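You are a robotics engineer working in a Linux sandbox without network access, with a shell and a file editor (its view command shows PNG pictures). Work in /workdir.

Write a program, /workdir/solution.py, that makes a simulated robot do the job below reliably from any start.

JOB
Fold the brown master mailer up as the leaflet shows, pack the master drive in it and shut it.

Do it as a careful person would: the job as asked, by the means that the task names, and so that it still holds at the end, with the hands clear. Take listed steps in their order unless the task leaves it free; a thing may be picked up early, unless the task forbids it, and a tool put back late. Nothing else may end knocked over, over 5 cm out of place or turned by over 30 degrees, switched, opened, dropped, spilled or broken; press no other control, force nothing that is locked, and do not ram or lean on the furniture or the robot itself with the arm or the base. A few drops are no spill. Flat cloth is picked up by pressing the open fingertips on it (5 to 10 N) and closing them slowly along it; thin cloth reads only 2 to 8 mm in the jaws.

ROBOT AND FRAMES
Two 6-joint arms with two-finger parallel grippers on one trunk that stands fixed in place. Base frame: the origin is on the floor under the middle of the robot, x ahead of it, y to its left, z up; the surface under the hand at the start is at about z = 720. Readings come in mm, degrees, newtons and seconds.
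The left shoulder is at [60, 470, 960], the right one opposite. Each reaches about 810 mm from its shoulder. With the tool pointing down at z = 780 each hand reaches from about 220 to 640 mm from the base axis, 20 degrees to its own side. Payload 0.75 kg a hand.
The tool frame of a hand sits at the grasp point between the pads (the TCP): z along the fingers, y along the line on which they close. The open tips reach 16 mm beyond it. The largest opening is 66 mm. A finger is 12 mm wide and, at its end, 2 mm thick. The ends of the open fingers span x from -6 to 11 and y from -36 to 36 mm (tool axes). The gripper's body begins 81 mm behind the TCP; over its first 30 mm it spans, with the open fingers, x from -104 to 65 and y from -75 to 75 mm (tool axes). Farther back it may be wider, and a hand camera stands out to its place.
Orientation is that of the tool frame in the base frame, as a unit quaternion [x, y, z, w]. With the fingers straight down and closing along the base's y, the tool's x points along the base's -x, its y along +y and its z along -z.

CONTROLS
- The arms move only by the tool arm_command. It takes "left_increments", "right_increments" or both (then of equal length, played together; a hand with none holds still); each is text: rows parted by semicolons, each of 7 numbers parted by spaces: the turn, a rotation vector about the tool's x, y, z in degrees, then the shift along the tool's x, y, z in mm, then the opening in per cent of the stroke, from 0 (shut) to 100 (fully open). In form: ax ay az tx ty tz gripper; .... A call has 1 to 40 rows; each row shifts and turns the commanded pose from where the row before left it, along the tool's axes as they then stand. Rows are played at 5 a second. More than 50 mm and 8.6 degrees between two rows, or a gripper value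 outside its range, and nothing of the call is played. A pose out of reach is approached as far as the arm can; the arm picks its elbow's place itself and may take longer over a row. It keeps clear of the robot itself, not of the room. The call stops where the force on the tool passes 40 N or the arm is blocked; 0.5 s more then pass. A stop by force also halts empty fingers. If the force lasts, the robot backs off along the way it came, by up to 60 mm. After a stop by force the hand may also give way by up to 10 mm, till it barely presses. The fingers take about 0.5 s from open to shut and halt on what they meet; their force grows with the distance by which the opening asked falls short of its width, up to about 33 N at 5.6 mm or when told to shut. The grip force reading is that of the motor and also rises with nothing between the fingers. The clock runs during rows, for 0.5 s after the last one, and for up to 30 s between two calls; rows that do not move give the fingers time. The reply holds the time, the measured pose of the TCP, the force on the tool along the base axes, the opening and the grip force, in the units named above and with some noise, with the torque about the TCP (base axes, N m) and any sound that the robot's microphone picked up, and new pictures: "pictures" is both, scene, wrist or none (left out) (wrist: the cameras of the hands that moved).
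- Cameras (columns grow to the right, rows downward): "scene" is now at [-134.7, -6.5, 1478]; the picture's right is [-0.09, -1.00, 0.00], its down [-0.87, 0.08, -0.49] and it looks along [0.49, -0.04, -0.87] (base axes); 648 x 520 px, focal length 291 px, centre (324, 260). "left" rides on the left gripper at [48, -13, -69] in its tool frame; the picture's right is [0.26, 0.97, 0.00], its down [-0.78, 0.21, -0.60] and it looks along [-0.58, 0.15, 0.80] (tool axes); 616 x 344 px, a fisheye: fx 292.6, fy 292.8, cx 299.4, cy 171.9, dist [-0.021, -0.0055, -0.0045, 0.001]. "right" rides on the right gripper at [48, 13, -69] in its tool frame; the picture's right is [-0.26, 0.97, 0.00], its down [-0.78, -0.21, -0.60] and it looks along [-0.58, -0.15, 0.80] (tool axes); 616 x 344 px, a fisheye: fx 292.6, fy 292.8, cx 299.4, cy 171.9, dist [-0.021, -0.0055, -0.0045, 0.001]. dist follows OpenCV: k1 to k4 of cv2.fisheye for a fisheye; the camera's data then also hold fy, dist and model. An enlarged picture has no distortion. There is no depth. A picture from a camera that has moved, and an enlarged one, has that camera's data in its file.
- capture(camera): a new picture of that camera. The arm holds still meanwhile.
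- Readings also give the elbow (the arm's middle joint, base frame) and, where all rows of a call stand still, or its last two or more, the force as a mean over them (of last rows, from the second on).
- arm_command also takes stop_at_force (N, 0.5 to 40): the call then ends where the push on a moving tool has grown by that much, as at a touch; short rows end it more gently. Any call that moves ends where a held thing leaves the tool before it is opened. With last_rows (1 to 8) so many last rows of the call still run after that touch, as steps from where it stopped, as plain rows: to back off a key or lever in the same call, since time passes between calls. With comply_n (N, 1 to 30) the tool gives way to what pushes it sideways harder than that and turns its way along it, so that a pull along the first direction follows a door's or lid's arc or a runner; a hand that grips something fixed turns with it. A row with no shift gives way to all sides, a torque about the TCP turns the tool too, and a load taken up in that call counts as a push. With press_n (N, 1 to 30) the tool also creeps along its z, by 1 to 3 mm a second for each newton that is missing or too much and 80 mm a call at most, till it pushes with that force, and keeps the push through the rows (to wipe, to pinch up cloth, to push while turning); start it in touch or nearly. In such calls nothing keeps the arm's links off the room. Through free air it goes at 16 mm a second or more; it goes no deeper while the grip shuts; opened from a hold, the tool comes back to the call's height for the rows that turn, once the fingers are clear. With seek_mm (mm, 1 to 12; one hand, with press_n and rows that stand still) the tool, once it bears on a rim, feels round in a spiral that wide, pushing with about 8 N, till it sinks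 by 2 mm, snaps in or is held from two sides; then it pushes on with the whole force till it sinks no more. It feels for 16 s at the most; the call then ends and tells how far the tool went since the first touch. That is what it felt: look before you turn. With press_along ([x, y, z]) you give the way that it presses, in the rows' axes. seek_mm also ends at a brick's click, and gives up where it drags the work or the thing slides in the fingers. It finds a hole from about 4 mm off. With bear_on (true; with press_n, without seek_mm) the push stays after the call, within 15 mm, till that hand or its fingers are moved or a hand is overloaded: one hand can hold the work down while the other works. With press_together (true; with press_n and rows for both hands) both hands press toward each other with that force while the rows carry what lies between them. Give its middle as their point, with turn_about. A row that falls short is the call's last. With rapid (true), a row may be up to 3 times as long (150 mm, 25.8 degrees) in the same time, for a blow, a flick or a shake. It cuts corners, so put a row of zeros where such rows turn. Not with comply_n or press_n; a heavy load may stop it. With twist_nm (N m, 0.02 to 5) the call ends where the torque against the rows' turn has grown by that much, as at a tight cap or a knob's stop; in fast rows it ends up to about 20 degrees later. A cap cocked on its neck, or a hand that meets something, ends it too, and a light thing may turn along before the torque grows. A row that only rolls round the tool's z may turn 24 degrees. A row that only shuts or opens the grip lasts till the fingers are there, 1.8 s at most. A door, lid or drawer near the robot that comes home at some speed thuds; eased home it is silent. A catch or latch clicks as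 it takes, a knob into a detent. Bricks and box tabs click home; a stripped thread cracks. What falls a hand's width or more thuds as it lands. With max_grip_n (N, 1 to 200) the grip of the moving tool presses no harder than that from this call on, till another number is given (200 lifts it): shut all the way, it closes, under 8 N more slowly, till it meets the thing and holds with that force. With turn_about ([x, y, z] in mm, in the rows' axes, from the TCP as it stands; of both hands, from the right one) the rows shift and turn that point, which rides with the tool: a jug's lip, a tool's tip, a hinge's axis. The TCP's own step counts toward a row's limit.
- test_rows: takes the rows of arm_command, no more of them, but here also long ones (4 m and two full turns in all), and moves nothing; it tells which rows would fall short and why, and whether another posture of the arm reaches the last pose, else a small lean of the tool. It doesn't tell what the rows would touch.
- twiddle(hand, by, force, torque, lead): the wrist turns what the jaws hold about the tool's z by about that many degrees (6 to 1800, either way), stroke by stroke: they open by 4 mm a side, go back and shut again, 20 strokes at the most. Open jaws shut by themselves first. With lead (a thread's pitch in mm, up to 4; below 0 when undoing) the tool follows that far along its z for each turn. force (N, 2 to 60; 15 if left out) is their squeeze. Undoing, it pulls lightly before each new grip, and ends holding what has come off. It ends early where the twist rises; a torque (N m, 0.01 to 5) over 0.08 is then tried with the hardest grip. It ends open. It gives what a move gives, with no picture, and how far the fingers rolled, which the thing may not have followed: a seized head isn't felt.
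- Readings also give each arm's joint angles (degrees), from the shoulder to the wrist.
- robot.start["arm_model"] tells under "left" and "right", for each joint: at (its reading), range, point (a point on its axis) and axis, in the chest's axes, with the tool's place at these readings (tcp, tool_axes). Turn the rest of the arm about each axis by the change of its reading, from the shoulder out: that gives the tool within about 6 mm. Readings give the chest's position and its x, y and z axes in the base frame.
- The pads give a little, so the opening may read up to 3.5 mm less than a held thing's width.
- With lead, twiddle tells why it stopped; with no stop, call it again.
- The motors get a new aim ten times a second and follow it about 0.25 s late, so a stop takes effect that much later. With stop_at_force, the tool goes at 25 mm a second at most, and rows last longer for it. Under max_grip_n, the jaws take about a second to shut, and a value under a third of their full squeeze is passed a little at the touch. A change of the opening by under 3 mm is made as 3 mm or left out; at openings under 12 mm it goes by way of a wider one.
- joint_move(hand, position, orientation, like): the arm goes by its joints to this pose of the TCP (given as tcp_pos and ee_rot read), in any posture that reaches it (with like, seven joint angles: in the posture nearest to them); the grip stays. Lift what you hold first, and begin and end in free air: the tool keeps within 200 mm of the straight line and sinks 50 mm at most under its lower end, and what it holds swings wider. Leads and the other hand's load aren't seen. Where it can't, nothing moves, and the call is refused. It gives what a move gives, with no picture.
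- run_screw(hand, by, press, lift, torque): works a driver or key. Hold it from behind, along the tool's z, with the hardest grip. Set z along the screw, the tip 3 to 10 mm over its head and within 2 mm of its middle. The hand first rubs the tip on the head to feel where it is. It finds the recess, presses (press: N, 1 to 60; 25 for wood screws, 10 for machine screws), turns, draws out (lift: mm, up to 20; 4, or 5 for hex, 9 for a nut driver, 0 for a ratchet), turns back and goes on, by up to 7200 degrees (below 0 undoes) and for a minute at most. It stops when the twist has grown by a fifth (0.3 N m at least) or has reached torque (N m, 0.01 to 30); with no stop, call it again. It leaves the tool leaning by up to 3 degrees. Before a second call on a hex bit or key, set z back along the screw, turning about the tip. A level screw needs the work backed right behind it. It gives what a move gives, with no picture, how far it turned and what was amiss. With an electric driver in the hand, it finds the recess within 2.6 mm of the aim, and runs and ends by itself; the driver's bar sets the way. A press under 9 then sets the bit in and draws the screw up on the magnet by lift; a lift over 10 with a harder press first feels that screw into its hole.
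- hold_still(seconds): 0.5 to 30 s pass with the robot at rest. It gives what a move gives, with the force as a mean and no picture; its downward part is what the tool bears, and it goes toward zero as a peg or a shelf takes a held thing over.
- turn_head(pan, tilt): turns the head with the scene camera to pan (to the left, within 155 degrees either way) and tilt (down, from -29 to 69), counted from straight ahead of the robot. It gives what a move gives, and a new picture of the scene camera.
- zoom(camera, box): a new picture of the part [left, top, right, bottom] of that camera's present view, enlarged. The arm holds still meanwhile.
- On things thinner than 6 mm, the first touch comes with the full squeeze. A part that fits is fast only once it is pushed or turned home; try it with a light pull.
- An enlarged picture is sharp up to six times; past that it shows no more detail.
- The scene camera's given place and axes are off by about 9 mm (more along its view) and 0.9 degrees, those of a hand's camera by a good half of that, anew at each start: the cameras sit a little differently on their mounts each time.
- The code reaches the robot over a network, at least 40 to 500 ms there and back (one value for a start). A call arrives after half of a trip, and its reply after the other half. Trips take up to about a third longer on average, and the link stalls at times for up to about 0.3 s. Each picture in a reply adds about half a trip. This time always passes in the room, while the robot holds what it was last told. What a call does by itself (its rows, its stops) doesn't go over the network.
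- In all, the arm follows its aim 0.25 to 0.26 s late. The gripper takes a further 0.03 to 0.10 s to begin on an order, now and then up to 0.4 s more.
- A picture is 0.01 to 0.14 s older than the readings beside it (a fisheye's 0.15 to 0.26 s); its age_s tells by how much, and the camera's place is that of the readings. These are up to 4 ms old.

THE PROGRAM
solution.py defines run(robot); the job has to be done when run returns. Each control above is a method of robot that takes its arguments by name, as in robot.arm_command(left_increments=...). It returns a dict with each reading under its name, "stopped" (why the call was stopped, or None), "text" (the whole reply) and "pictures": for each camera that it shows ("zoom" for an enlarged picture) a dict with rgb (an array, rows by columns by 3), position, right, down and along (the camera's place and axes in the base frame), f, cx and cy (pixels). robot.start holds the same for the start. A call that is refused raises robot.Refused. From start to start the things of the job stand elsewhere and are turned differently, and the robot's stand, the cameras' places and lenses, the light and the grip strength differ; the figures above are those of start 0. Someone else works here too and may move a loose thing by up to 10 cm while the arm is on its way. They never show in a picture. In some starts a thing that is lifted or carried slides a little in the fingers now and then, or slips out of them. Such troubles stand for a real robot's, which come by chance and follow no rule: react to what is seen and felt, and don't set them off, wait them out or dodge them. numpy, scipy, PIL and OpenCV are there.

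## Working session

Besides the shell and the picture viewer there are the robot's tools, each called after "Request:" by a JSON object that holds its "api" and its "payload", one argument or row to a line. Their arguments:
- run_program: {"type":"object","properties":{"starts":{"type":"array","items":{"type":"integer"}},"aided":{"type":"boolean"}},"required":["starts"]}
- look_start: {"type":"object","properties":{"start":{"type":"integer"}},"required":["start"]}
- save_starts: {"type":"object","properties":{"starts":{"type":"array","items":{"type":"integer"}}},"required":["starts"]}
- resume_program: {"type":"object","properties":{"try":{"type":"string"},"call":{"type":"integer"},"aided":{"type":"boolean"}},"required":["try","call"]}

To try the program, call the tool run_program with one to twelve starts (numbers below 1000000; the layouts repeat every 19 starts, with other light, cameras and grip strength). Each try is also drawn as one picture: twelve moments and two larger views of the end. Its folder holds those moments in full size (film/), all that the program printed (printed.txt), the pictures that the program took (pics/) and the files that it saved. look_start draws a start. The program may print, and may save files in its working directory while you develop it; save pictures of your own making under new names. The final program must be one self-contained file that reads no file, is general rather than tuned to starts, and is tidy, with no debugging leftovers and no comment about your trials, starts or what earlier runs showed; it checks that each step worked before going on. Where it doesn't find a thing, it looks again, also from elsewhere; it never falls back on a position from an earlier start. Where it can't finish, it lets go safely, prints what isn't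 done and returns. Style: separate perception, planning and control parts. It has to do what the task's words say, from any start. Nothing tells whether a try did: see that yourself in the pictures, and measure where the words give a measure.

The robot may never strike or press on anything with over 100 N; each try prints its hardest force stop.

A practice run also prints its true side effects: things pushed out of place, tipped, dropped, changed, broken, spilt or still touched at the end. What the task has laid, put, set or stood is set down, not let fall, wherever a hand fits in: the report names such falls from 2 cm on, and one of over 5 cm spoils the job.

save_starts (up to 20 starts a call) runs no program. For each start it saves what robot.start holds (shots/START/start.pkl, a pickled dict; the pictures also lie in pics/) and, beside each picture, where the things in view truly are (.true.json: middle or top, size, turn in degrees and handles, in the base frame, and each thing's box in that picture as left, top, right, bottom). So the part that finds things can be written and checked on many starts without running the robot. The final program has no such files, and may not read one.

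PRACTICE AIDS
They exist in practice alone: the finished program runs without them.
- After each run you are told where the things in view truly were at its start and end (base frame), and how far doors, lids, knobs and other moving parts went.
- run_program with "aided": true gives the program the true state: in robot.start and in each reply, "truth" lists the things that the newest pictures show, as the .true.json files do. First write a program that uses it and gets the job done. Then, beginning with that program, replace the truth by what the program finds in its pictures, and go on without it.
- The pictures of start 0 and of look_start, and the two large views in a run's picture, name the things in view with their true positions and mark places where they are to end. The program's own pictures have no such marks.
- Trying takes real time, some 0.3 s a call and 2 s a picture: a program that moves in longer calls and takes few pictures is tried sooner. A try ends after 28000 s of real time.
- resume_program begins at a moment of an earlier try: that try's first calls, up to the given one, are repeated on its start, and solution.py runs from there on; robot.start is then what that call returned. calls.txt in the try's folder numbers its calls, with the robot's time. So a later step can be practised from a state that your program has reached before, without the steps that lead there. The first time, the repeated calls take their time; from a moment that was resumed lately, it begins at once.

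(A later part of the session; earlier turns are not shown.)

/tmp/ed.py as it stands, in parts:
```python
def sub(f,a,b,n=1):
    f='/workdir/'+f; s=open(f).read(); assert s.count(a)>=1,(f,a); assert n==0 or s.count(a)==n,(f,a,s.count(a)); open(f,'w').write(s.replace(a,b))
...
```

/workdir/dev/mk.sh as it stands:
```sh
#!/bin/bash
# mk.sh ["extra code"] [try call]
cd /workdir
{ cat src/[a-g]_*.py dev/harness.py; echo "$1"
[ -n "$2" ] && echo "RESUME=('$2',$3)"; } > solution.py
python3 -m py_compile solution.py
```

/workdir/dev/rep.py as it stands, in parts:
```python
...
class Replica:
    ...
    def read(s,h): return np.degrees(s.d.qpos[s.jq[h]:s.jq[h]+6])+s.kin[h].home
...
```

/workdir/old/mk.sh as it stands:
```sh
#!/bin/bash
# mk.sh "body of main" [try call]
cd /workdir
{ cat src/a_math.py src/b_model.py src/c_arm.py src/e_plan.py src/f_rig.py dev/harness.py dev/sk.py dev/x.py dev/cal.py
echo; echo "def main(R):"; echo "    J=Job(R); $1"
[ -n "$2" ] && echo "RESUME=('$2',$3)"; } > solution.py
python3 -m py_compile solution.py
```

```bash
cd /workdir; cat src/e_plan.py
```

```text
# ======================================================================
# Planning: fingertip paths in the mailer's frame
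# ======================================================================


class Way:
    """A waypoint: a frame at the fingertip, the opening, which finger is meant and the force it is to exert."""

    def __init__(self, pose, gap=0.0, offset=0.0, force=(0, 0, 0)):
        self.pose, self.gap, self.offset, self.force = pose, gap, offset, np.asarray(force, float)

    @property
    def tip(self):
        return self.pose[:3, 3]

    @property
    def contact(self):
        return TIP + (0, self.offset, 0)

    @property
    def tcp(self):
        return self.pose @ shift(*-self.contact)

    def seen_from(self, pose):
        return Way(pose @ self.pose, self.gap, self.offset, pose[:3, :3] @ self.force)

    def but(self, by=(0, 0, 0), back=0.0, gap=None, force=(0, 0, 0)):
        """The same waypoint, shifted, drawn back along the fingers or with another opening or force."""
        pose = shift(*by) @ self.pose @ shift(0, 0, -back)
        return Way(pose, self.gap if gap is None else gap, self.offset, force)

    def pressing(self, force):
        return self.but(force=-force * UP)

    def towards(self, other, part):
        rot = self.pose[:3, :3] @ spin(part * rotvec(self.pose[:3, :3].T @ other.pose[:3, :3]))
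        mix = [a + (b - a) * part for a, b in ((self.tip, other.tip), (self.gap, other.gap),
                                               (self.offset, other.offset), (self.force, other.force))]
        return Way(frame(rot, mix[0]), *mix[1:])


def way(side, tip, out=0.0, back=0.0, roll=0.0, gap=0.0, finger=(0, 0), force=(0, 0, 0)):
    """A waypoint for the hand of one side.

    The hand leans `out` to its own side and `back` towards the lid. At roll 0 the fingers close along u; roll 90
    turns the bulky side of the hand towards the other hand. `finger`, a direction, puts the fingertip
    on that side at `tip`, not the middle between the two.
    """
    along = -unit((side * np.tan(np.radians(out)), np.tan(np.radians(back)), 1))
    x = np.array([side * sind(roll), -cosd(roll), 0])
    x = unit(x - along * (x @ along))
    pose = frame(np.column_stack([x, cross(along, x), along]), tip)
    return Way(pose, gap, np.sign(pose[:2, 1] @ finger) * (gap / 2 + 1), force)


def blend(keys, at):
    """The row of a table at a value of its first column."""
    keys = np.array(keys, float)
    return [np.interp(at, keys[:, 0], column) for column in keys.T[1:]]


def on_card(side, u, v, out, back=0.0, roll=0.0):
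    """A fingertip on flat card. It has to keep well off the creases, in which it would lodge."""
    return way(side, (u, v, CARD + 0.5), out, back, roll)


def out_of_sight(side):
    return way(side, (side * 290, -70, 240), 15, 0, 0, STROKE).seen_from(BENCH)


def parked(side):
    return way(side, (side * 190, -30, 130), 30)


def showing_fingers(side):
    """Postures that show the camera the fingertips, with each joint at a range of angles."""
    postures = [(130, -60, 100, 30, 10, -90), (110, 60, 55, 10, 10, -90), (130, -30, 100, 10, -20, -45),
                (130, -60, 90, 30, 10, 0), (130, -60, 100, 40, -10, 0), (110, 60, 100, 50, -10, 90),
                (110, 90, 80, 40, -10, 90), (120, 90, 70, 30, -10, 90)]
    return [way(side, (side * u, v, z), *lean, STROKE).seen_from(BENCH) for u, v, z, *lean in postures]


def is_free(model, spot):
    """Whether an arm reaches a waypoint of the base frame, clear of the platform and of what stands far back."""
    x, _, z = apply(spot.tcp, np.vstack(hand_solids(spot.gap))).T
    q, fits = model.posture(spot.tcp)
    easy = q[1] < model.limits[1, 1] - 4 and q[2] > 45
    return fits and easy and x.max() < 610 and not ((x < 184) & (z < 845)).any()


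# ---- Laying the things out


TRAY_PLACE, LID_PLACE = on_table(376, 48, -90), on_table(360, 44, -90)
LOW = 17  # the height at which the drive is carried
OVER_THE_WALL = [(158, -6, LOW - CARD), (158, -6, WALL + 32), (0, -6, WALL + 32), (0, 0, WALL)]


def flat_place(pose):
    """Where the flat blank is worked on."""
    return on_table(310, np.clip(pose[1, 3], 40, 108), -90)


def folding_place(pose, crowding):
    """Farther from the robot, where there is room to work on the front wall, and on the right side flap."""
    hand = at_flap(RIGHT, SIDE_EDGE + 16, 9).tcp
    return min((on_table(384, y, -90) for y in steps(pose[1, 3], 138, 6)),
               key=lambda place: crowding(apply(place @ hand, OPEN_HAND)))


def plan_drag(models, start, goal, flat):
    """For each hand, the path of a fingertip that presses on the blank and slides it to its goal."""
    poses = [part_way(start, goal, part) for part in steps(0, 1, 0.1)]
    spots = [(120, 0), (172, 0), (184, 0)] + ([(110, 80), (97, 172), (55, 0)] if flat else [])
    options = {}
    for side, model in models.items():
        paths = ([on_card(side, 0, 0, out).seen_from(on_table(*apply(pose, (side * u, v, 0))[:2], -90))
                  for pose in poses] for u, v in spots for out in (22, 36))
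        options[side] = [path for path in paths if all(is_free(model, spot) for spot in path[::5])]

    def room(pair):
        return min(min(left.tip[1] - right.tip[1] for left, right in zip(*pair)), 200)

    pair = max(itertools.product(options[LEFT], options[RIGHT]), key=room, default=None)
    require(pair is not None and room(pair) > 130, "the hands cannot both reach the mailer")
    return dict(zip((LEFT, RIGHT), pair))


def dragging(path, force):
    """A fingertip's path, pressing down and pushing against the table's friction."""
    ahead = at_most((path[-1].tip - path[0].tip) / 20, 1)
    return [spot.but(force=force * (0.45 * ahead - UP)) for spot in path[1:]]


def is_aside(drive, start, goal, margin=0):
    """Whether the drive is clear of the blank, going from start to goal, of the folding hands and of the lid."""
    corners = apply(drive, block((-48, 0, 48), (-27, 27), [0]))
    u, v, _ = apply(inverse(goal), corners).T
    if not ((u > 156 + margin) & (v > 138 + margin)).all() or LID_PLACE[1, 3] - drive[1, 3] < 152 + margin:
        return False
    for part in steps(0, 1, 0.2):
        spots = apply(inverse(part_way(start, goal, part)), corners)[:, :2]
        if any(cv2.pointPolygonTest(np.float32(panel[3]), tuple(spot), True) > -9 - margin
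               for panel in PANELS.values() for spot in spots):
            return False
    return True


def place_aside(start, goal, crowding):
    def crowded(pose):
        return crowding(apply(pose, block(steps(-48, 48, 12), steps(-36, 36, 12), [0])))

    places = [goal @ shift(u, 182, 0) for u in range(220, 330, 5)]
    places = [pose for pose in places if is_aside(pose, start, goal, 12) and crowded(pose) < 8]
    require(places, "there is no free place for the drive")
    return min(places, key=crowded)


def plan_carry(model, drive, goal, route, crowding, mailer):
    """The grip on the drive, the waypoints of its route and the grip at its goal (either way round).

    An upright hand is best, but it leans to keep within reach, and clear of the mailer and of other things.
    """
    raised = mailer[mailer[:, 2] > TABLE_Z + 20]
    low, high = raised.min(axis=0, initial=1e4) - 12, raised.max(axis=0, initial=-1e4) + 12
    options = []
    for out, back in itertools.product((0, 12, 24, 34), (0, 10, -10)):
        grip = way(RIGHT, (0, 0, 6 + 21 * abs(sind(back))), out, back, 90, STROKE)
        ends = [[spot for spot in (grip.seen_from(pose), grip.seen_from(pose @ turn(UP, 180)))
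                 if is_free(model, spot) and is_free(model, spot.but(by=80 * UP))] for pose in (drive, goal)]
        for pick, place in itertools.product(*ends):
            first, last = (model.posture(spot.tcp)[0][5] for spot in (pick, place))
            if abs(last - first) > 150 or max(abs(first), abs(last)) > 160:
                continue
            path = [pick.but(by=LOW * UP), *[place.but(by=goal[:3, :3] @ by) for by in route], place.but(by=LOW * UP)]
            passed = [pick] + [path[0].towards(path[1], part) for part in steps(0.2, 1, 0.2)]
            touches = sum(crowding(apply(spot.tcp, OPEN_HAND)) for spot in passed)
            touches += ((apply(pick.tcp, OPEN_HAND) > low) & (apply(pick.tcp, OPEN_HAND) < high)).all(axis=1).sum()
            options.append((10 * np.sqrt(touches) + out + 1.5 * abs(back) + abs(last - first) / 20, pick, path, place))
    require(options, "the drive is out of reach")
    return min(options, key=lambda option: option[0])[1:]


# ---- The back wall, raised by the left wing of the lid

WING = ("wing", LEFT)


def beside_wing(away, z, force=(0, 0, 0)):
    return way(LEFT, (-WING_EDGE - away, 176, z), 20, gap=STROKE, finger=(-1, 0), force=force)


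def prying(floor, top, inset):
    """A fingertip on the table presses against the flat wing's edge and takes it up by friction."""
    span = WING_EDGE - WING_HINGE
    path = [beside_wing(-inset, floor, force) for force in ((2, 0, -4), (8.4, 0, -3), (14, 0, -1))]
    for angle in steps(2, top, 4):
        radius = span - inset - np.interp(angle, (28, 60), (0, 8))
        inwards, upwards = np.array([cosd(angle), 0, -sind(angle)]), np.array([sind(angle), 0, cosd(angle)])
        force = np.interp(angle, (10, 36, 60), (14, 6, 3)) * inwards + np.interp(angle, (0, 40), (0, 3)) * upwards
        path.append(beside_wing(radius * cosd(angle) - span, floor + radius * sind(angle), force))
    return path


def under_wing(u, z, out=54):
    return way(LEFT, (u, 142, z), out, 10, 180, STROKE, (-1, 0))


def round_to_wing():
    """The hand turns round, so that its bulky side will stay on top, and comes down beside the wing."""
    return [way(LEFT, (-140, 176, 60), 20, gap=STROKE), way(LEFT, (-150, 170, 60), 25, 0, -90, STROKE),
            under_wing(-140, 40, 40), under_wing(-130, 12)]


def wing_pinch(back, lid=None, bend=None, push=0.0):
    """The hand that pinches the wing, at these angles of the back wall, the lid and the wing."""
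    lid = min(10, back / 3) if lid is None else lid
    bend = np.interp(back, (0, 50, 90, 140), (38, 30, 0, -38)) if bend is None else bend
    pose = frame(np.array([[0, 0, 1], [-1, 0, 0], [0, -1, 0]]), (-88, 142, MID)) @ turn((0, 1, 0), 18) @ turn(UP, 180)
    return Way(pose, force=push * UP).seen_from(panel_pose(WING, {"back": back, "lid": lid, WING: bend}))


def tipped_forward(angle, pull=0.0):
    """The pinched blank, tipped over the crease of its front wall."""
    pinch = wing_pinch(86 - angle / 6, -8, 0).but(force=pull * UP)
    return pinch.seen_from(turn((1, 0, 0), angle, np.array([0, -HALF_WIDTH, MID])))


# ---- The front wall, the ears and the side walls


def before_front(z):
    return way(LEFT, (64, -120, z), 5, -14, -80, STROKE, (0, -1))


def front_push(angle, force=0.0):
    pose = panel_pose("front", {"front": angle})
    radius, out, back, gap = blend([(8, 49, 5, -14, 66), (40, 44, 5, -14, 66), (58, 41, 5, -14, 66),
                                    (85, 38, 8, -17, 66), (110, 38, 10, -20, 59), (150, 38, 10, -22, 46)], angle)
    return way(LEFT, apply(pose, (64, -HALF_WIDTH - radius, -1)), out, back, -80, gap, (0, -1),
               (pose[:3, 2] + (0.4 * pose[1, 2], 0, 0)) * force)


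def wall_grip(side, wall):
    """The way in to a grip that steadies the box: on its front wall, or on the side wall next to the hand."""
    if wall == "front":
        grip = way(side, (side * 40, -HALF_WIDTH, 34), 25, 0, -90, 40)
        return [grip.but(by=(side * 50, -10, 78)), grip.but(by=45 * UP), grip]
    grip = way(side, (side * 85, -5, 37), 0, -37, 0, 40)
    return [grip.but(by=(side * 60, 0, 40), back=60), grip.but(back=60), grip]


def ear_push(side, end, angle, z=30, radius=37):
    """The shut fingers behind an ear that is folded in by an angle."""
    radial = np.array([side * cosd(angle), -end * sind(angle)])
    normal = np.array([-side * sind(angle), -end * cosd(angle)])
    clearance = MID + np.hypot(2 * sind(angle), 6 * cosd(angle))
    u, v = (side * EAR_HINGE, end * HALF_WIDTH) + radius * radial - clearance * normal
    back = np.interp(angle, (90, 165), (0, 16)) if end == FRONT else -np.interp(angle, (0, 55, 165), (0, 14, 16))
    return way(side, (u, v, z), 50, back)


def before_ear(side, end, z):
    """Outside an open ear. The back wall may lean outward, and its ear with it."""
    return ear_push(side, end, -42, z, 40 + z / 15).but(by=(0, 10 if end == BACK else 0, 0))


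def behind_lid(side, back, lid, u=96):
    return way(side, panel_point("lid", {"back": back, "lid": lid}, side * u, 165, -14), 55)


def tilted(grip, side, angle):
    """A grip on the box, after the box has been tilted to lift the flap of one side."""
    return grip.but(by=angle / 3 * UP).seen_from(turn((0, -side, 0), angle, np.array([-side * HALF_LENGTH, 0, 0])))


def at_flap(side, u, z):
    return way(side, (side * u, -8, z), 40)


def side_sweep(side, start):
    """One finger takes the side flap up and over the ears, and the other comes to stand outside it.

    A flap that does not start flat has been curled by an earlier try, and is pushed close to its wall.
    """
    keys = [(0, 12, 10, 31, 40, 0, 0, 1), (1, 27, 14, 31, 30, 0, 0, 2), (2, 52, 20, 31, 14, -8, 0, 2.5),
            (3, 80, 24, 31, 5, -24, 0, 3), (4, 96, 31, 31, 8, -26, 64, 3), (5, 96, 41, 31, 15, -26, 64, 2)]
    if start > 10:
        keys = [(0, start - 14, 20, 22, 40, 0, 0, 0), (1, start, 34, 12, 30, 0, 0, 1), (2, 60, 36, 12, 14, -8, 0, 2),
                (3, 80, 38, 12, 5, -24, 0, 3), (4, 96, 38, 14, 10, -26, 64, 2), (5, 96, 42, 22, 15, -26, 54, 2)]
    path = []
    for stage in steps(0, 5, 0.25):
        outer, roll, reach, out, back, gap, force = blend(keys, stage)
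        pose = panel_pose(("inner", side), {("outer", side): outer, ("top", side): roll, ("inner", side): roll})
        if outer + 2 * roll < 95 and start <= 10:
            tip = apply(pose, (side * SIDE_EDGE, -8, 0)) - 18 * UP
        else:
            tip = apply(pose, (side * (INNER_HINGE + reach), -8, -1))
        path.append(way(side, tip, out, back, 0, gap, (-side, 0), pose[:3, 2] * force))
    return path


def side_roll(side):
    """The outer finger pushes the wall upright before the inner one presses the flap in; else it jams on the ears."""
    return [side_pinch(side, gap, z, out).but(force=(-side * push, 0, -press))
            for gap, z, out, push, press in ((44, 46, 15, 4, 1), (44, 41, 10, 1, 3), (42, 35, 6, 0, 3))]


def side_pinch(side, gap, z, out):
    return way(side, (side * (HALF_LENGTH + MID + 1), -8, z), out, -26, 0, gap, (side, 0))


# ---- The lid


def at_wing(side, angles, u, gap, fold=0.0):
    """Fingers astride the upright lid, at u beyond the crease of a wing, turned about that crease by `fold`."""
    upright = panel_pose("lid", angles) @ inverse(panel_pose("lid", {"back": 90}))
    spot = way(side, (side * (WING_HINGE + u), HALF_WIDTH, 123), 28, 0, 90, gap)
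    return spot.seen_from(upright @ turn((0, 0, -side), fold, np.array([side * WING_HINGE, HALF_WIDTH, 0])))


def tuck_pinch(lid, tuck, out, gap=0.0):
    pose = panel_pose("tuck", {"back": 90, "lid": lid, "tuck": tuck}) @ inverse(panel_pose("tuck", {"back": 90}))
    return way(RIGHT, (12, HALF_WIDTH, WALL + MID + TUCK_HINGE - LID_HINGE + 20), out, 0, 90, gap).seen_from(pose)


def tuck_lean(model, pose, lid, tuck):
    """The least lean of the hand at which the arm gets to the tuck flap with its elbow still bent."""
    for out in steps(24, 42, 2):
        q, fits = model.posture(tuck_pinch(lid, tuck, out).but(back=40).seen_from(pose).tcp)
        if fits and q[2] > 30:
            return out
    raise Trouble("the tuck flap is out of reach")


def lid_span(lid, tuck, on_tuck=33, on_lid=45, out=22, most_back=90, force=(0, 0, 0)):
    """The front finger on the tuck flap, the rear one on the lid, at these distances from their crease."""
    angles = {"back": 90, "lid": lid, "tuck": tuck}
    front = panel_point("tuck", angles, 0, TUCK_HINGE + on_tuck)
    span = panel_point("lid", angles, 0, TUCK_HINGE - on_lid) - front
    back = min(most_back, -np.degrees(np.arctan2(span[2], span[1])))
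    gap = min(np.interp(lid, (-35, 0, 20), (0, 30, STROKE)), np.linalg.norm(span) - 1)
    return way(RIGHT, front, out, back, 90, gap, (0, -1)).but(back=6 * sind(out), force=force)


def lowering_lid(lid, tuck):
    """The lid is brought forward by its tuck flap, which folds further on the way."""
    keys = [(-43, tuck, 22, 0, 47, -2), (-15, max(76, tuck), 24, 5, 44, 8), (10, max(84, tuck), 30, 22, 38, 24),
            (30, 88, 34, 35, 32, 24), (50, 90, 34, 45, 24, 24)]
    return [lid_span(angle, *blend(keys, angle), force=-UP) for angle in steps(lid, 50, 6)]


def behind_box(v, z, u=0.0):
    return way(LEFT, (u, HALF_WIDTH + v, z), 43, 24, 90)


def on_lid(lid, back, press=0.0):
    tip = panel_point("lid", {"back": 90, "lid": lid}, 0, TUCK_HINGE - 45, -2)
    return way(RIGHT, tip, 22, back, 90, STROKE, (0, 1)).pressing(press)
```

```bash
cd /workdir; cat src/f_rig.py; cat dev/harness.py; cat /tmp/ed.py
```

```text
# ======================================================================
# Control: the arms
# ======================================================================


class Arm:
    """Turns waypoints into rows, making up for the joints' offsets, sag, friction and softness."""

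    def __init__(self, side, reading):
        self.name = HAND[side]
        self.nominal = Kinematics(reading["arm_model"][self.name], reading["chest position"][2] * UP)
        self.model = self.nominal
        self.rub = np.zeros(6)
        self.take_over(reading, STROKE)

    def joints(self, reading):
        pose = frame(Rotation.from_quat(reading[self.name + "_ee_rot"]).as_matrix(), reading[self.name + "_tcp_pos"])
        return self.nominal.solve(pose, np.array(reading[self.name + "_joint angles"])[JOINTS])[0]

    def take_over(self, reading, gap):
        """Go on from where the arm has come to rest; its commanded pose is not known."""
        self.q, self.command = self.joints(reading), None
        self.way = Way(self.model.chain(self.q)[0] @ shift(*TIP), gap)

    def correct(self, offsets):
        self.model = self.nominal.corrected(offsets)
        self.way.pose = self.model.chain(self.q)[0] @ shift(*self.way.contact)

    def solids(self, reading):
        """Convex parts that cover the hand and the forearm."""
        pose, _, points = self.model.chain(self.joints(reading))
        forearm = np.vstack([points[j] + block(*[(-40, 40)] * 3) for j in (2, 4)])
        return [apply(pose, part) for part in hand_solids(reading[self.name + "_opening"])] + [forearm]

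    def spread(self, ways, speed):
        """Fill in waypoints, one for each row."""
        filled, last = [], self.way
        for goal in ways:
            length = max(np.linalg.norm(goal.tip - last.tip), np.linalg.norm(goal.tcp[:3, 3] - last.tcp[:3, 3]) / 2)
            angle = np.linalg.norm(rotvec(last.pose[:3, :3].T @ goal.pose[:3, :3]))
            count = int(np.ceil(max(5 * length / speed, angle / 6.5, np.linalg.norm(goal.force - last.force) / 3,
                                    abs(goal.gap - last.gap) / 22, 0.5)))
            filled += [last.towards(goal, (i + 1) / count) for i in range(count)]
            last = goal
        return filled

    def swing(self, goal):
        """Waypoints of a move by the joints, for big turns of the wrist."""
        q, fits = self.model.posture(goal.tcp)
        require(fits, f"the {self.name} hand cannot reach {goal.tip.round()}")
        ways = []
        for part in steps(0, 1, 6 / max(6, np.abs(q - self.q).max()))[1:]:
            between = self.way.but().towards(goal, part)
            between.pose = self.model.chain(self.q + (q - self.q) * part)[0] @ shift(*between.contact)
            ways.append(between)
        return ways

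    def postures(self, ways):
        q = self.q
        for goal in ways:
            q, fits = self.model.follow(goal.tcp, q)
            require(fits, f"the {self.name} hand cannot reach {goal.tip.round()}")
            yield goal, q

    def rows(self, postures):
        rows = []
        for goal, q in postures:
            self.rub = np.clip(self.rub + (q - self.q) / 0.08, -1, 1)
            sag, band = self.model.droop(q)
            aim = self.nominal.chain(q - sag + band * self.rub + self.model.give(q, goal.force, goal.contact))[0]
            step = inverse(self.command) @ aim
            twist, move = at_most(rotvec(step[:3, :3]), 8.5), at_most(step[:3, 3], 49.5)
            rows.append([*twist, *move, np.clip(100 * goal.gap / STROKE, 0, 100)])
            self.q, self.way, self.command = q, goal, self.command @ frame(spin(twist), move)
        return [" ".join(f"{value:.4f}" for value in row) for row in rows]


class Rig:
    """Both arms. Waypoints are given in a work frame, mostly the mailer's."""

    def __init__(self, robot):
        self.robot, self.reading = robot, robot.start
        self.arms = {side: Arm(side, robot.start) for side in HAND}
        self.work = np.eye(4)
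        self.clicks = 0

    def anchor(self, side):
        """Make the commanded pose known, by a joint move to where the hand is."""
        arm = self.arms[side]
        pose = arm.nominal.chain(self.joints(side))[0]
        self.reading = self.robot.joint_move(
            hand=arm.name, position=pose[:3, 3].tolist(), like=self.reading[arm.name + "_joint angles"],
            orientation=Rotation.from_matrix(pose[:3, :3]).as_quat().tolist())
        arm.command = pose

    def joints(self, side):
        return self.arms[side].joints(self.reading)

    def solids(self):
        return [part for arm in self.arms.values() for part in arm.solids(self.reading)]

    def way(self, side):
        return self.arms[side].way.seen_from(inverse(self.work))

    def tip(self, side):
        arm = self.arms[side]
        return apply(inverse(self.work) @ arm.model.chain(self.joints(side))[0], arm.way.contact)

    def opening(self, side):
        return self.reading[HAND[side] + "_opening"]

    def wait(self, seconds):
        self.reading = self.robot.hold_still(seconds=seconds)

    def local(self, ways):
        return [w.seen_from(inverse(self.work)) for w in ways]

    def spread(self, side, ways, speed):
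        return self.local(self.arms[side].spread([w.seen_from(self.work) for w in ways], speed))

    def go(self, side, *ways, speed=120):
        self.together({side: ways}, speed)

    def swing(self, goals):
        """Move by the joints, through free air."""
        self.together({side: self.local(self.arms[side].swing(goal.seen_from(self.work)))
                       for side, goal in goals.items()}, 200)

    def together(self, paths, speed=120):
        """Move along waypoints. Nothing moves unless all of them are within reach."""
        paths = {side: self.arms[side].spread([w.seen_from(self.work) for w in ways], speed)
                 for side, ways in paths.items()}
        count = max(map(len, paths.values()))
        paths = {side: list(self.arms[side].postures(ways + ways[-1:] * (count - len(ways))))
                 for side, ways in paths.items()}
        done = short_rows = 0
        while done < count:
            played, short = self.play({side: ways[done:done + 40] for side, ways in paths.items()})
            done, short_rows = done + played, short_rows + short
            require(short_rows < 5, "an arm cannot follow its path")

    def play(self, paths):
        """One call. Gives the number of rows played, and whether the last of them fell short."""
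        for side in paths:
            if self.arms[side].command is None:
                self.anchor(side)
        rows = {HAND[side] + "_increments": "; ".join(self.arms[side].rows(ways)) for side, ways in paths.items()}
        self.reading = self.robot.arm_command(pictures="none", **rows)
        self.clicks += self.reading["text"].count("click")
        short, stop = re.search(r"out of reach.*?row (\d+)", self.reading["text"]), self.reading["stopped"]
        for side in HAND if stop else paths if short else ():
            arm = self.arms[side]
            arm.take_over(self.reading, self.opening(side) if arm.way.gap else 0.0)
        require(not stop, f"a move was stopped ({stop})")
        return (int(short.group(1)), True) if short else (max(map(len, paths.values())), False)
# ---- development harness: logging, truth-based eyes, record/resume ----
import sys, pickle, time, glob
np.set_printoptions(precision=1,suppress=True,linewidth=220)
_TN={'front':'front wall','back':'back wall','lid':'lid','tuck':'tuck flap','front ear':'front ear','back ear':'back ear','outer':'outer wall','top':'wall top','inner':'inner wall','wing':'lid wing'}
_AB={'front':'F','back':'B','lid':'lid','tuck':'tuck','front ear':'fe','back ear':'be','outer':'o','top':'t','inner':'i','wing':'w'}
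def _tn(n): return 'brown master mailer '+(_TN[n] if isinstance(n,str) else HAND[n[1]]+' '+_TN[n[0]])
def ab(n): return _AB[n] if isinstance(n,str) else HAND[n[1]][0]+_AB[n[0]]
def true_angles(r):
    T={x['name']:x for x in r.get('truth',[])}
    return {n:T[_tn(n)]['now'] for n in PANELS if n!='base' and _tn(n) in T}
def true_drive(r):
    for x in r.get('truth',[]):
        if x['name']=='master drive': return x
def true_pose(r,known={}):
    T={x['name']:x for x in r.get('truth',[])}; A={**known,**true_angles(r)}; P=[];Q=[]; b=T.get('brown master mailer')
    if b: P.append((0,0)); Q.append(b['centre'][:2])
    for n,(par,p,_,_) in PANELS.items():
        if par is None or _tn(n) not in T or n[0]=='wing': continue
        q=par; ok=True
        while q!='base': ok&=q in A; q=PANELS[q][0]
        if ok: P.append(panel_point(par,A,p[0],{'back ear':83.5,'front ear':-83.5}.get(n[0],p[1]),MID)[:2]); Q.append(T[_tn(n)]['pivot'][:2])
    if len(P)<2 and not b: return None
    P=np.array(P,float);Q=np.array(Q,float); p=P-P.mean(0); q=Q-Q.mean(0); y=np.radians(b['yaw']) if b else 0; w=3e3 if b else 0
    yaw=np.degrees(np.arctan2((p[:,0]*q[:,1]-p[:,1]*q[:,0]).sum()+w*np.sin(y),(p*q).sum()+w*np.cos(y)))
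    return on_table(*(Q.mean(0)-turn((0,0,1),yaw)[:2,:2]@P.mean(0)),yaw)
OUT=[]; FINE=False; ECHO=False; T00=time.time(); RESUME=None
def say(*a):
    OUT.append(' '.join(str(x) for x in a))
    if ECHO: print(OUT[-1])
    else: open('out.txt','w').write('\n'.join(OUT)+'\n')
class Rec:
    def __init__(s,robot):
        s._r=robot; s.Refused=robot.Refused; s._old=[]; s.rig=None; s.A={}; s.shown={}; s.P=None; s.ptxt=''
        if RESUME and not ECHO: s._old=pickle.load(open(glob.glob('/workdir/runs/'+RESUME[0]+'*/rec.pkl')[0],'rb'))[:RESUME[1]+1]
        s.start=s._old[0][2] if s._old else robot.start; s._log=[('start',{},s.start)]
    def note(s,i,name,kw,r):
        f=sys._getframe(2)
        while f.f_code.co_name in ('go','swing','together','play','wait','look','picture','<lambda>','_look','track','looking_round'): f=f.f_back
        s.A.update(true_angles(r)); P=true_pose(r,s.A); s.P=s.P if P is None else P; t='%d %.0f %s'%(i,r.get('time',0),f.f_code.co_name if name=='arm_command' else name[:4])
        if s.P is not None:
            b=[x for x in r.get('truth',[]) if x['name']=='brown master mailer']
            p=' (%.0f %.0f %.0f%s)'%(s.P[0,3],s.P[1,3],yaw_of(s.P),' t%g'%b[0]['tilt'] if b and b[0]['tilt'] else '')
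            if p!=s.ptxt: t+=p; s.ptxt=p
        for n,a in s.A.items():
            if abs(a-s.shown.get(n,0))>=1.5: t+=' %s=%.0f'%(ab(n),a); s.shown[n]=a
        for sd,h in HAND.items():
            if s.rig and h+'_increments' in kw:
                arm=s.rig.arms[sd]; M=arm.model.chain(arm.joints(r))[0]; I=inverse(s.rig.work if s.P is None else s.P); v=lambda x:' '.join(('%.1f' if FINE else '%.0f')%(a+1e-9) for a in x).replace('-0 ','0 ')
                t+=' |%s %s e %s F %s o%.0f'%(h[0],v(apply(I@M,arm.way.contact)),v(I[:3,:3]@(apply(M,arm.way.contact)-arm.way.tip)),v(-I[:3,:3]@r[h+'_wrist_force']),r[h+'_opening'])
        x=' '.join(l for l in r.get('text','').split('\n') if not l.startswith(('left_','right_','chest','head','time','left joints allow','right joints allow','stops so far','taken')))
        if name!='zoom': say(t,'' if 'of its own' in x else x[:200])
    def __getattr__(s,name):
        def f(**kw):
            i=len(s._log)
            if i<len(s._old):
                assert s._old[i][0]==name,(i,name,s._old[i][0]); r=s._old[i][2]
                if s._old[i][1]!=kw: say('!! differs',i)
            else:
                try: r=getattr(s._r,name)(**kw)
                except s.Refused as e: r=dict(refused=str(e))
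            s._log.append((name,kw,r))
            if 'refused' in r: say('REFUSED',r['refused']); raise s.Refused(r['refused'])
            s.note(i,name,kw,r); return r
        return f

_print=print
def print(*a):
    if ECHO: _print(*a)
    else: say('##',*a); _print(*a)
LOOKS=[]
_Eyes=Eyes
class Eyes(_Eyes):
    def track(s,pose):
        R=s.robot; before=dict(s.angles); worked=dict(s.expected); out=_Eyes.track(s,pose); share,p,A,_=out
        LOOKS.append(dict(i=len(R._log)-1,pose=pose,before=before,angles={**before,**worked},worked=worked,out=(p,A,share),mount=s.mount,screens=s.screens(),P=R.P,A=dict(R.A),pal=vars(s.palette),clutter=list(s.clutter)))
        if R.P is not None:
            d=inverse(R.P)@p
            say('   see %d sh %.2f d(%.1f %.1f %.1f)'%(len(R._log)-1,share,d[0,3],d[1,3],yaw_of(d)),' '.join('%s %.0f/%.0f'%(ab(n),A[n],R.A.get(n,0)) for n in A if n in worked or (n in('back','lid') and abs(A[n]-R.A.get(n,0))>3)))
        else: say('   see %d sh %.2f (%.0f %.0f %.0f)'%(len(R._log)-1,share,p[0,3],p[1,3],yaw_of(p)),' '.join('%s %.0f'%(ab(n),A[n]) for n in A if n in worked or n in('back','lid')))
        return out
    def measure_by_edge(s,name): _Eyes.measure_by_edge(s,name); say('   edge',ab(name),s.angles[name],s.robot.A.get(name))
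    def top_is_even(s):
        r=_Eyes.top_is_even(s); say('   even',r,[round(float(s.view.roughness(apply(s.pose,block(steps(u-4,u+4,2),steps(-42,42,1),[WALL+CARD]))).reshape(5,-1).mean(0).max()),2) for u in (-64,64)]); return r
    def drive_near(s,guess,height=0.):
        p=_Eyes.drive_near(s,guess,height); d=true_drive(s.robot._log[-1][2])
        say('   drive',None if p is None else '%.1f %.1f %.0f'%(p[0,3],p[1,3],wrap(yaw_of(p),180)),d and (d['centre'],wrap(d['yaw'],180),d['tilt'])); return p
_Cal=Calibration
class Calibration(_Cal):
    def fit(s,reach):
        t=time.process_time(); n=_Cal.fit(s,reach); tips=np.vstack(hand_solids(0)[:2])
        say('   cal',n,s.x,np.array([apply(s.tool(s.x,sd,q),tips)[:,2].min()-z for sd,q,z in s.touches]),'%.1fs'%(time.process_time()-t)); return n
class TruthEyes:
    def __init__(s,robot,screens): s.R=robot; s.pose=None; s.angles={n:0. for n in PANELS if n!='base'}
    def look(s): s.R.capture(camera='scene'); s.angles.update(s.R.A); s.pose=s.R.P
    def expect(s,a): pass
    def measure_by_edge(s,n): pass
    def top_is_even(s): return True
    def crowding(s,p): return 0
    def find_drive(s): d=true_drive(s.R.capture(camera='scene')); return on_table(*d['centre'][:2],d['yaw'])
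    def drive_near(s,guess,height=0): return s.find_drive()
    drive_is_inside=_Eyes.drive_is_inside
_Job=Job
class Job(_Job):
    def __init__(s,robot): _Job.__init__(s,robot); robot.rig=s.rig; globals()['J']=s
    def steps(s): return _Job.steps(s)[FIRST:LAST]
FIRST=0; LAST=None
_run=run
def run(robot):
    R=Rec(robot)
    try: _run(R)
    except Exception:
        import traceback; say(traceback.format_exc()); raise
    finally:
        if not ECHO: pickle.dump(R._log,open('rec.pkl','wb')); pickle.dump(LOOKS,open('looks.pkl','wb'))
def sub(f,a,b,n=1):
    f='/workdir/'+f; s=open(f).read(); assert s.count(a)>=1,(f,a); assert n==0 or s.count(a)==n,(f,a,s.count(a)); open(f,'w').write(s.replace(a,b))
def between(f,a,b,new):
    f='/workdir/'+f; s=open(f).read(); i=s.index(a); j=s.index(b,i); open(f,'w').write(s[:i]+new+s[j:])
A,B,C,D,E,F,G=['src/%s.py'%n for n in 'a_math b_model c_arm d_see e_plan f_rig g_job'.split()]
```

```bash
cd /workdir; python3 - <<'E'
exec(open('/tmp/ed.py').read())
sub(E,"A flap that does not start flat has been curled by an earlier try, and is pushed close to its wall.","A flap that does not start flat is partly curled, and is pushed close to its wall.")
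E
cp -r src /tmp/src_v5; dev/mk.sh; (timeout 280 python3 dev/mc.py "for n in range(0,19,2): dry(n,n)" > /tmp/dry0.txt 2>&1 &) ; timeout 280 python3 dev/mc.py "for n in range(1,19,2): dry(n,n)" > /tmp/dry1.txt 2>&1; sleep 10; cat /tmp/dry0.txt /tmp/dry1.txt | cut -c1-250
```

```text
(2, 'pry_wing:1554', 'r')  limit 4 self.hold(holder, RIGHT, 19)
(2, 'pry_wing:1568', 'r')  limit 4 rig.together({LEFT: path, RIGHT: [holder.but(force=holder.force - spot
(2, 'back_wall:1526', 'r')  limit 5 self.unhold(RIGHT)
(2, 'back_wall:1527', 'r')  limit 6 platform 0 self.hold(holder, RIGHT, 16)
(2, 'back_wall:1542', 'r')  limit 6 platform 1 self.unhold(RIGHT)
(3, 'front_wall:1611', 'l')  platform -5 rig.go(LEFT, before_front(110).but(by=(0, 10, 0)), before_front(75), b
(3, 'front_wall:1612', 'l')  platform 4 rig.go(LEFT, *[front_push(angle, np.interp(angle, (8, 30, 120, 150), (
(4, 'ears:1633', 'l')  speed 16 (pitch 35) rig.go(side, before_ear(side, end, 75), before_ear(side, end, 30), spe
(5, 'ears:1633', 'r')  speed 22 (pitch 25) rig.go(side, before_ear(side, end, 75), before_ear(side, end, 30), spe
(6, 'right_back_wall:1670', 'r')  limit 5 rig.go(side, behind_lid(side, 85, lid, 160), behind_lid(side, 60, lid,
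(7, 'seat_tabs:1696', 'l')  speed 16 (pitch 31) rig.go(side, loose, loose, loose.but(back=60), loose.but(by=(side * 80
(10, 'tuck:1744', 'r')  speed 28 (pitch 3) rig.go(RIGHT, *folding((lid, tuck), (-80, 120), 0.08), speed=70)
(10, 'tuck:1746', 'r')  speed 24 (pitch 3) rig.go(RIGHT, *folding((-80, 120), (-45, 68), 0.2), loose, loose.but(b
(1, 'feel_card:1455', 'l', 'leaflet') 11 [4] rig.together({side: [spot, spot.pressing(8), spot.pressing(8
(1, 'lay_out:1445', 'l', 'leaflet') 11 [4] rig.together({side: [rig.way(side).but(), rig.way(side).but(
(2, 'pry_wing:1554', 'r', 'drive') 13 [0, 10] self.hold(holder, RIGHT, 19)
(2, 'pry_wing:1568', 'r', 'drive') 13 [0, 10] rig.together({LEFT: path, RIGHT: [holder.but(force=holder.fo
(2, 'back_wall:1526', 'r', 'drive') 13 [0, 10] self.unhold(RIGHT)
(4, 'ears:1633', 'l', 'leaflet') 9 [4, 16] rig.go(side, before_ear(side, end, 75), before_ear(side, end
(5, 'ears:1633', 'r', 'drive') 7 [0, 2, 4, 6, 8, 10, 12, 14, 16, 18] rig.go(side, before_ear(side, end, 75), before_ear(side, end
(5, 'ears:1635', 'r', 'drive') 7 [0, 2, 4, 6, 8, 10, 12, 14, 16, 18] rig.go(side, *[ear_push(side, end, angle) for angle in steps
(6, 'side_wall:1652', 'r', 'mic') 13 [18] rig.go(side, at_flap(side, SIDE_EDGE + 12, 70), at_flap(side
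(11, 'set_down:1512', 'r', 'mic') 14 [10] rig.go(RIGHT, *[spot.but(gap=0) for spot in path], speed=100
(1, 'feel_card:1455', 'r')  limit 6 rig.together({side: [spot, spot.pressing(8), spot.pressing(8)] for sid
(2, 'pry_wing:1554', 'r')  limit 5 self.hold(holder, RIGHT, 19)
(2, 'pry_wing:1568', 'r')  limit 5 rig.together({LEFT: path, RIGHT: [holder.but(force=holder.force - spot
(2, 'back_wall:1526', 'r')  limit 6 self.unhold(RIGHT)
(2, 'back_wall:1527', 'r')  platform 2 self.hold(holder, RIGHT, 16)
(2, 'back_wall:1542', 'r')  platform 3 self.unhold(RIGHT)
(3, 'front_wall:1611', 'l')  platform 2 rig.go(LEFT, before_front(110).but(by=(0, 10, 0)), before_front(75), b
(4, 'ears:1633', 'l')  speed 18 (pitch 35) rig.go(side, before_ear(side, end, 75), before_ear(side, end, 30), spe
(5, 'ears:1633', 'r')  speed 23 (pitch 25) rig.go(side, before_ear(side, end, 75), before_ear(side, end, 30), spe
(7, 'seat_tabs:1696', 'l')  speed 16 (pitch 29) rig.go(side, loose, loose, loose.but(back=60), loose.but(by=(side * 80
(10, 'tuck:1744', 'r')  speed 20 (pitch 12) rig.go(RIGHT, *folding((lid, tuck), (-80, 120), 0.08), speed=70)
(10, 'tuck:1746', 'r')  speed 17 (pitch 12) rig.go(RIGHT, *folding((-80, 120), (-45, 68), 0.2), loose, loose.but(b
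(2, 'pry_wing:1554', 'r', 'drive') 14 [3, 15] self.hold(holder, RIGHT, 19)
(2, 'pry_wing:1568', 'r', 'drive') 14 [3, 15] rig.together({LEFT: path, RIGHT: [holder.but(force=holder.fo
(2, 'back_wall:1526', 'r', 'drive') 14 [3, 15] self.unhold(RIGHT)
(5, 'ears:1633', 'r', 'drive') 7 [1, 3, 7, 9, 11, 13, 15, 17] rig.go(side, before_ear(side, end, 75), before_ear(side, end
(5, 'ears:1635', 'r', 'drive') 7 [1, 3, 5, 7, 9, 11, 13, 15, 17] rig.go(side, *[ear_push(side, end, angle) for angle in steps
(11, 'set_down:1512', 'r', 'mic') 7 [15] rig.go(RIGHT, *[spot.but(gap=0) for spot in path], speed=100
```

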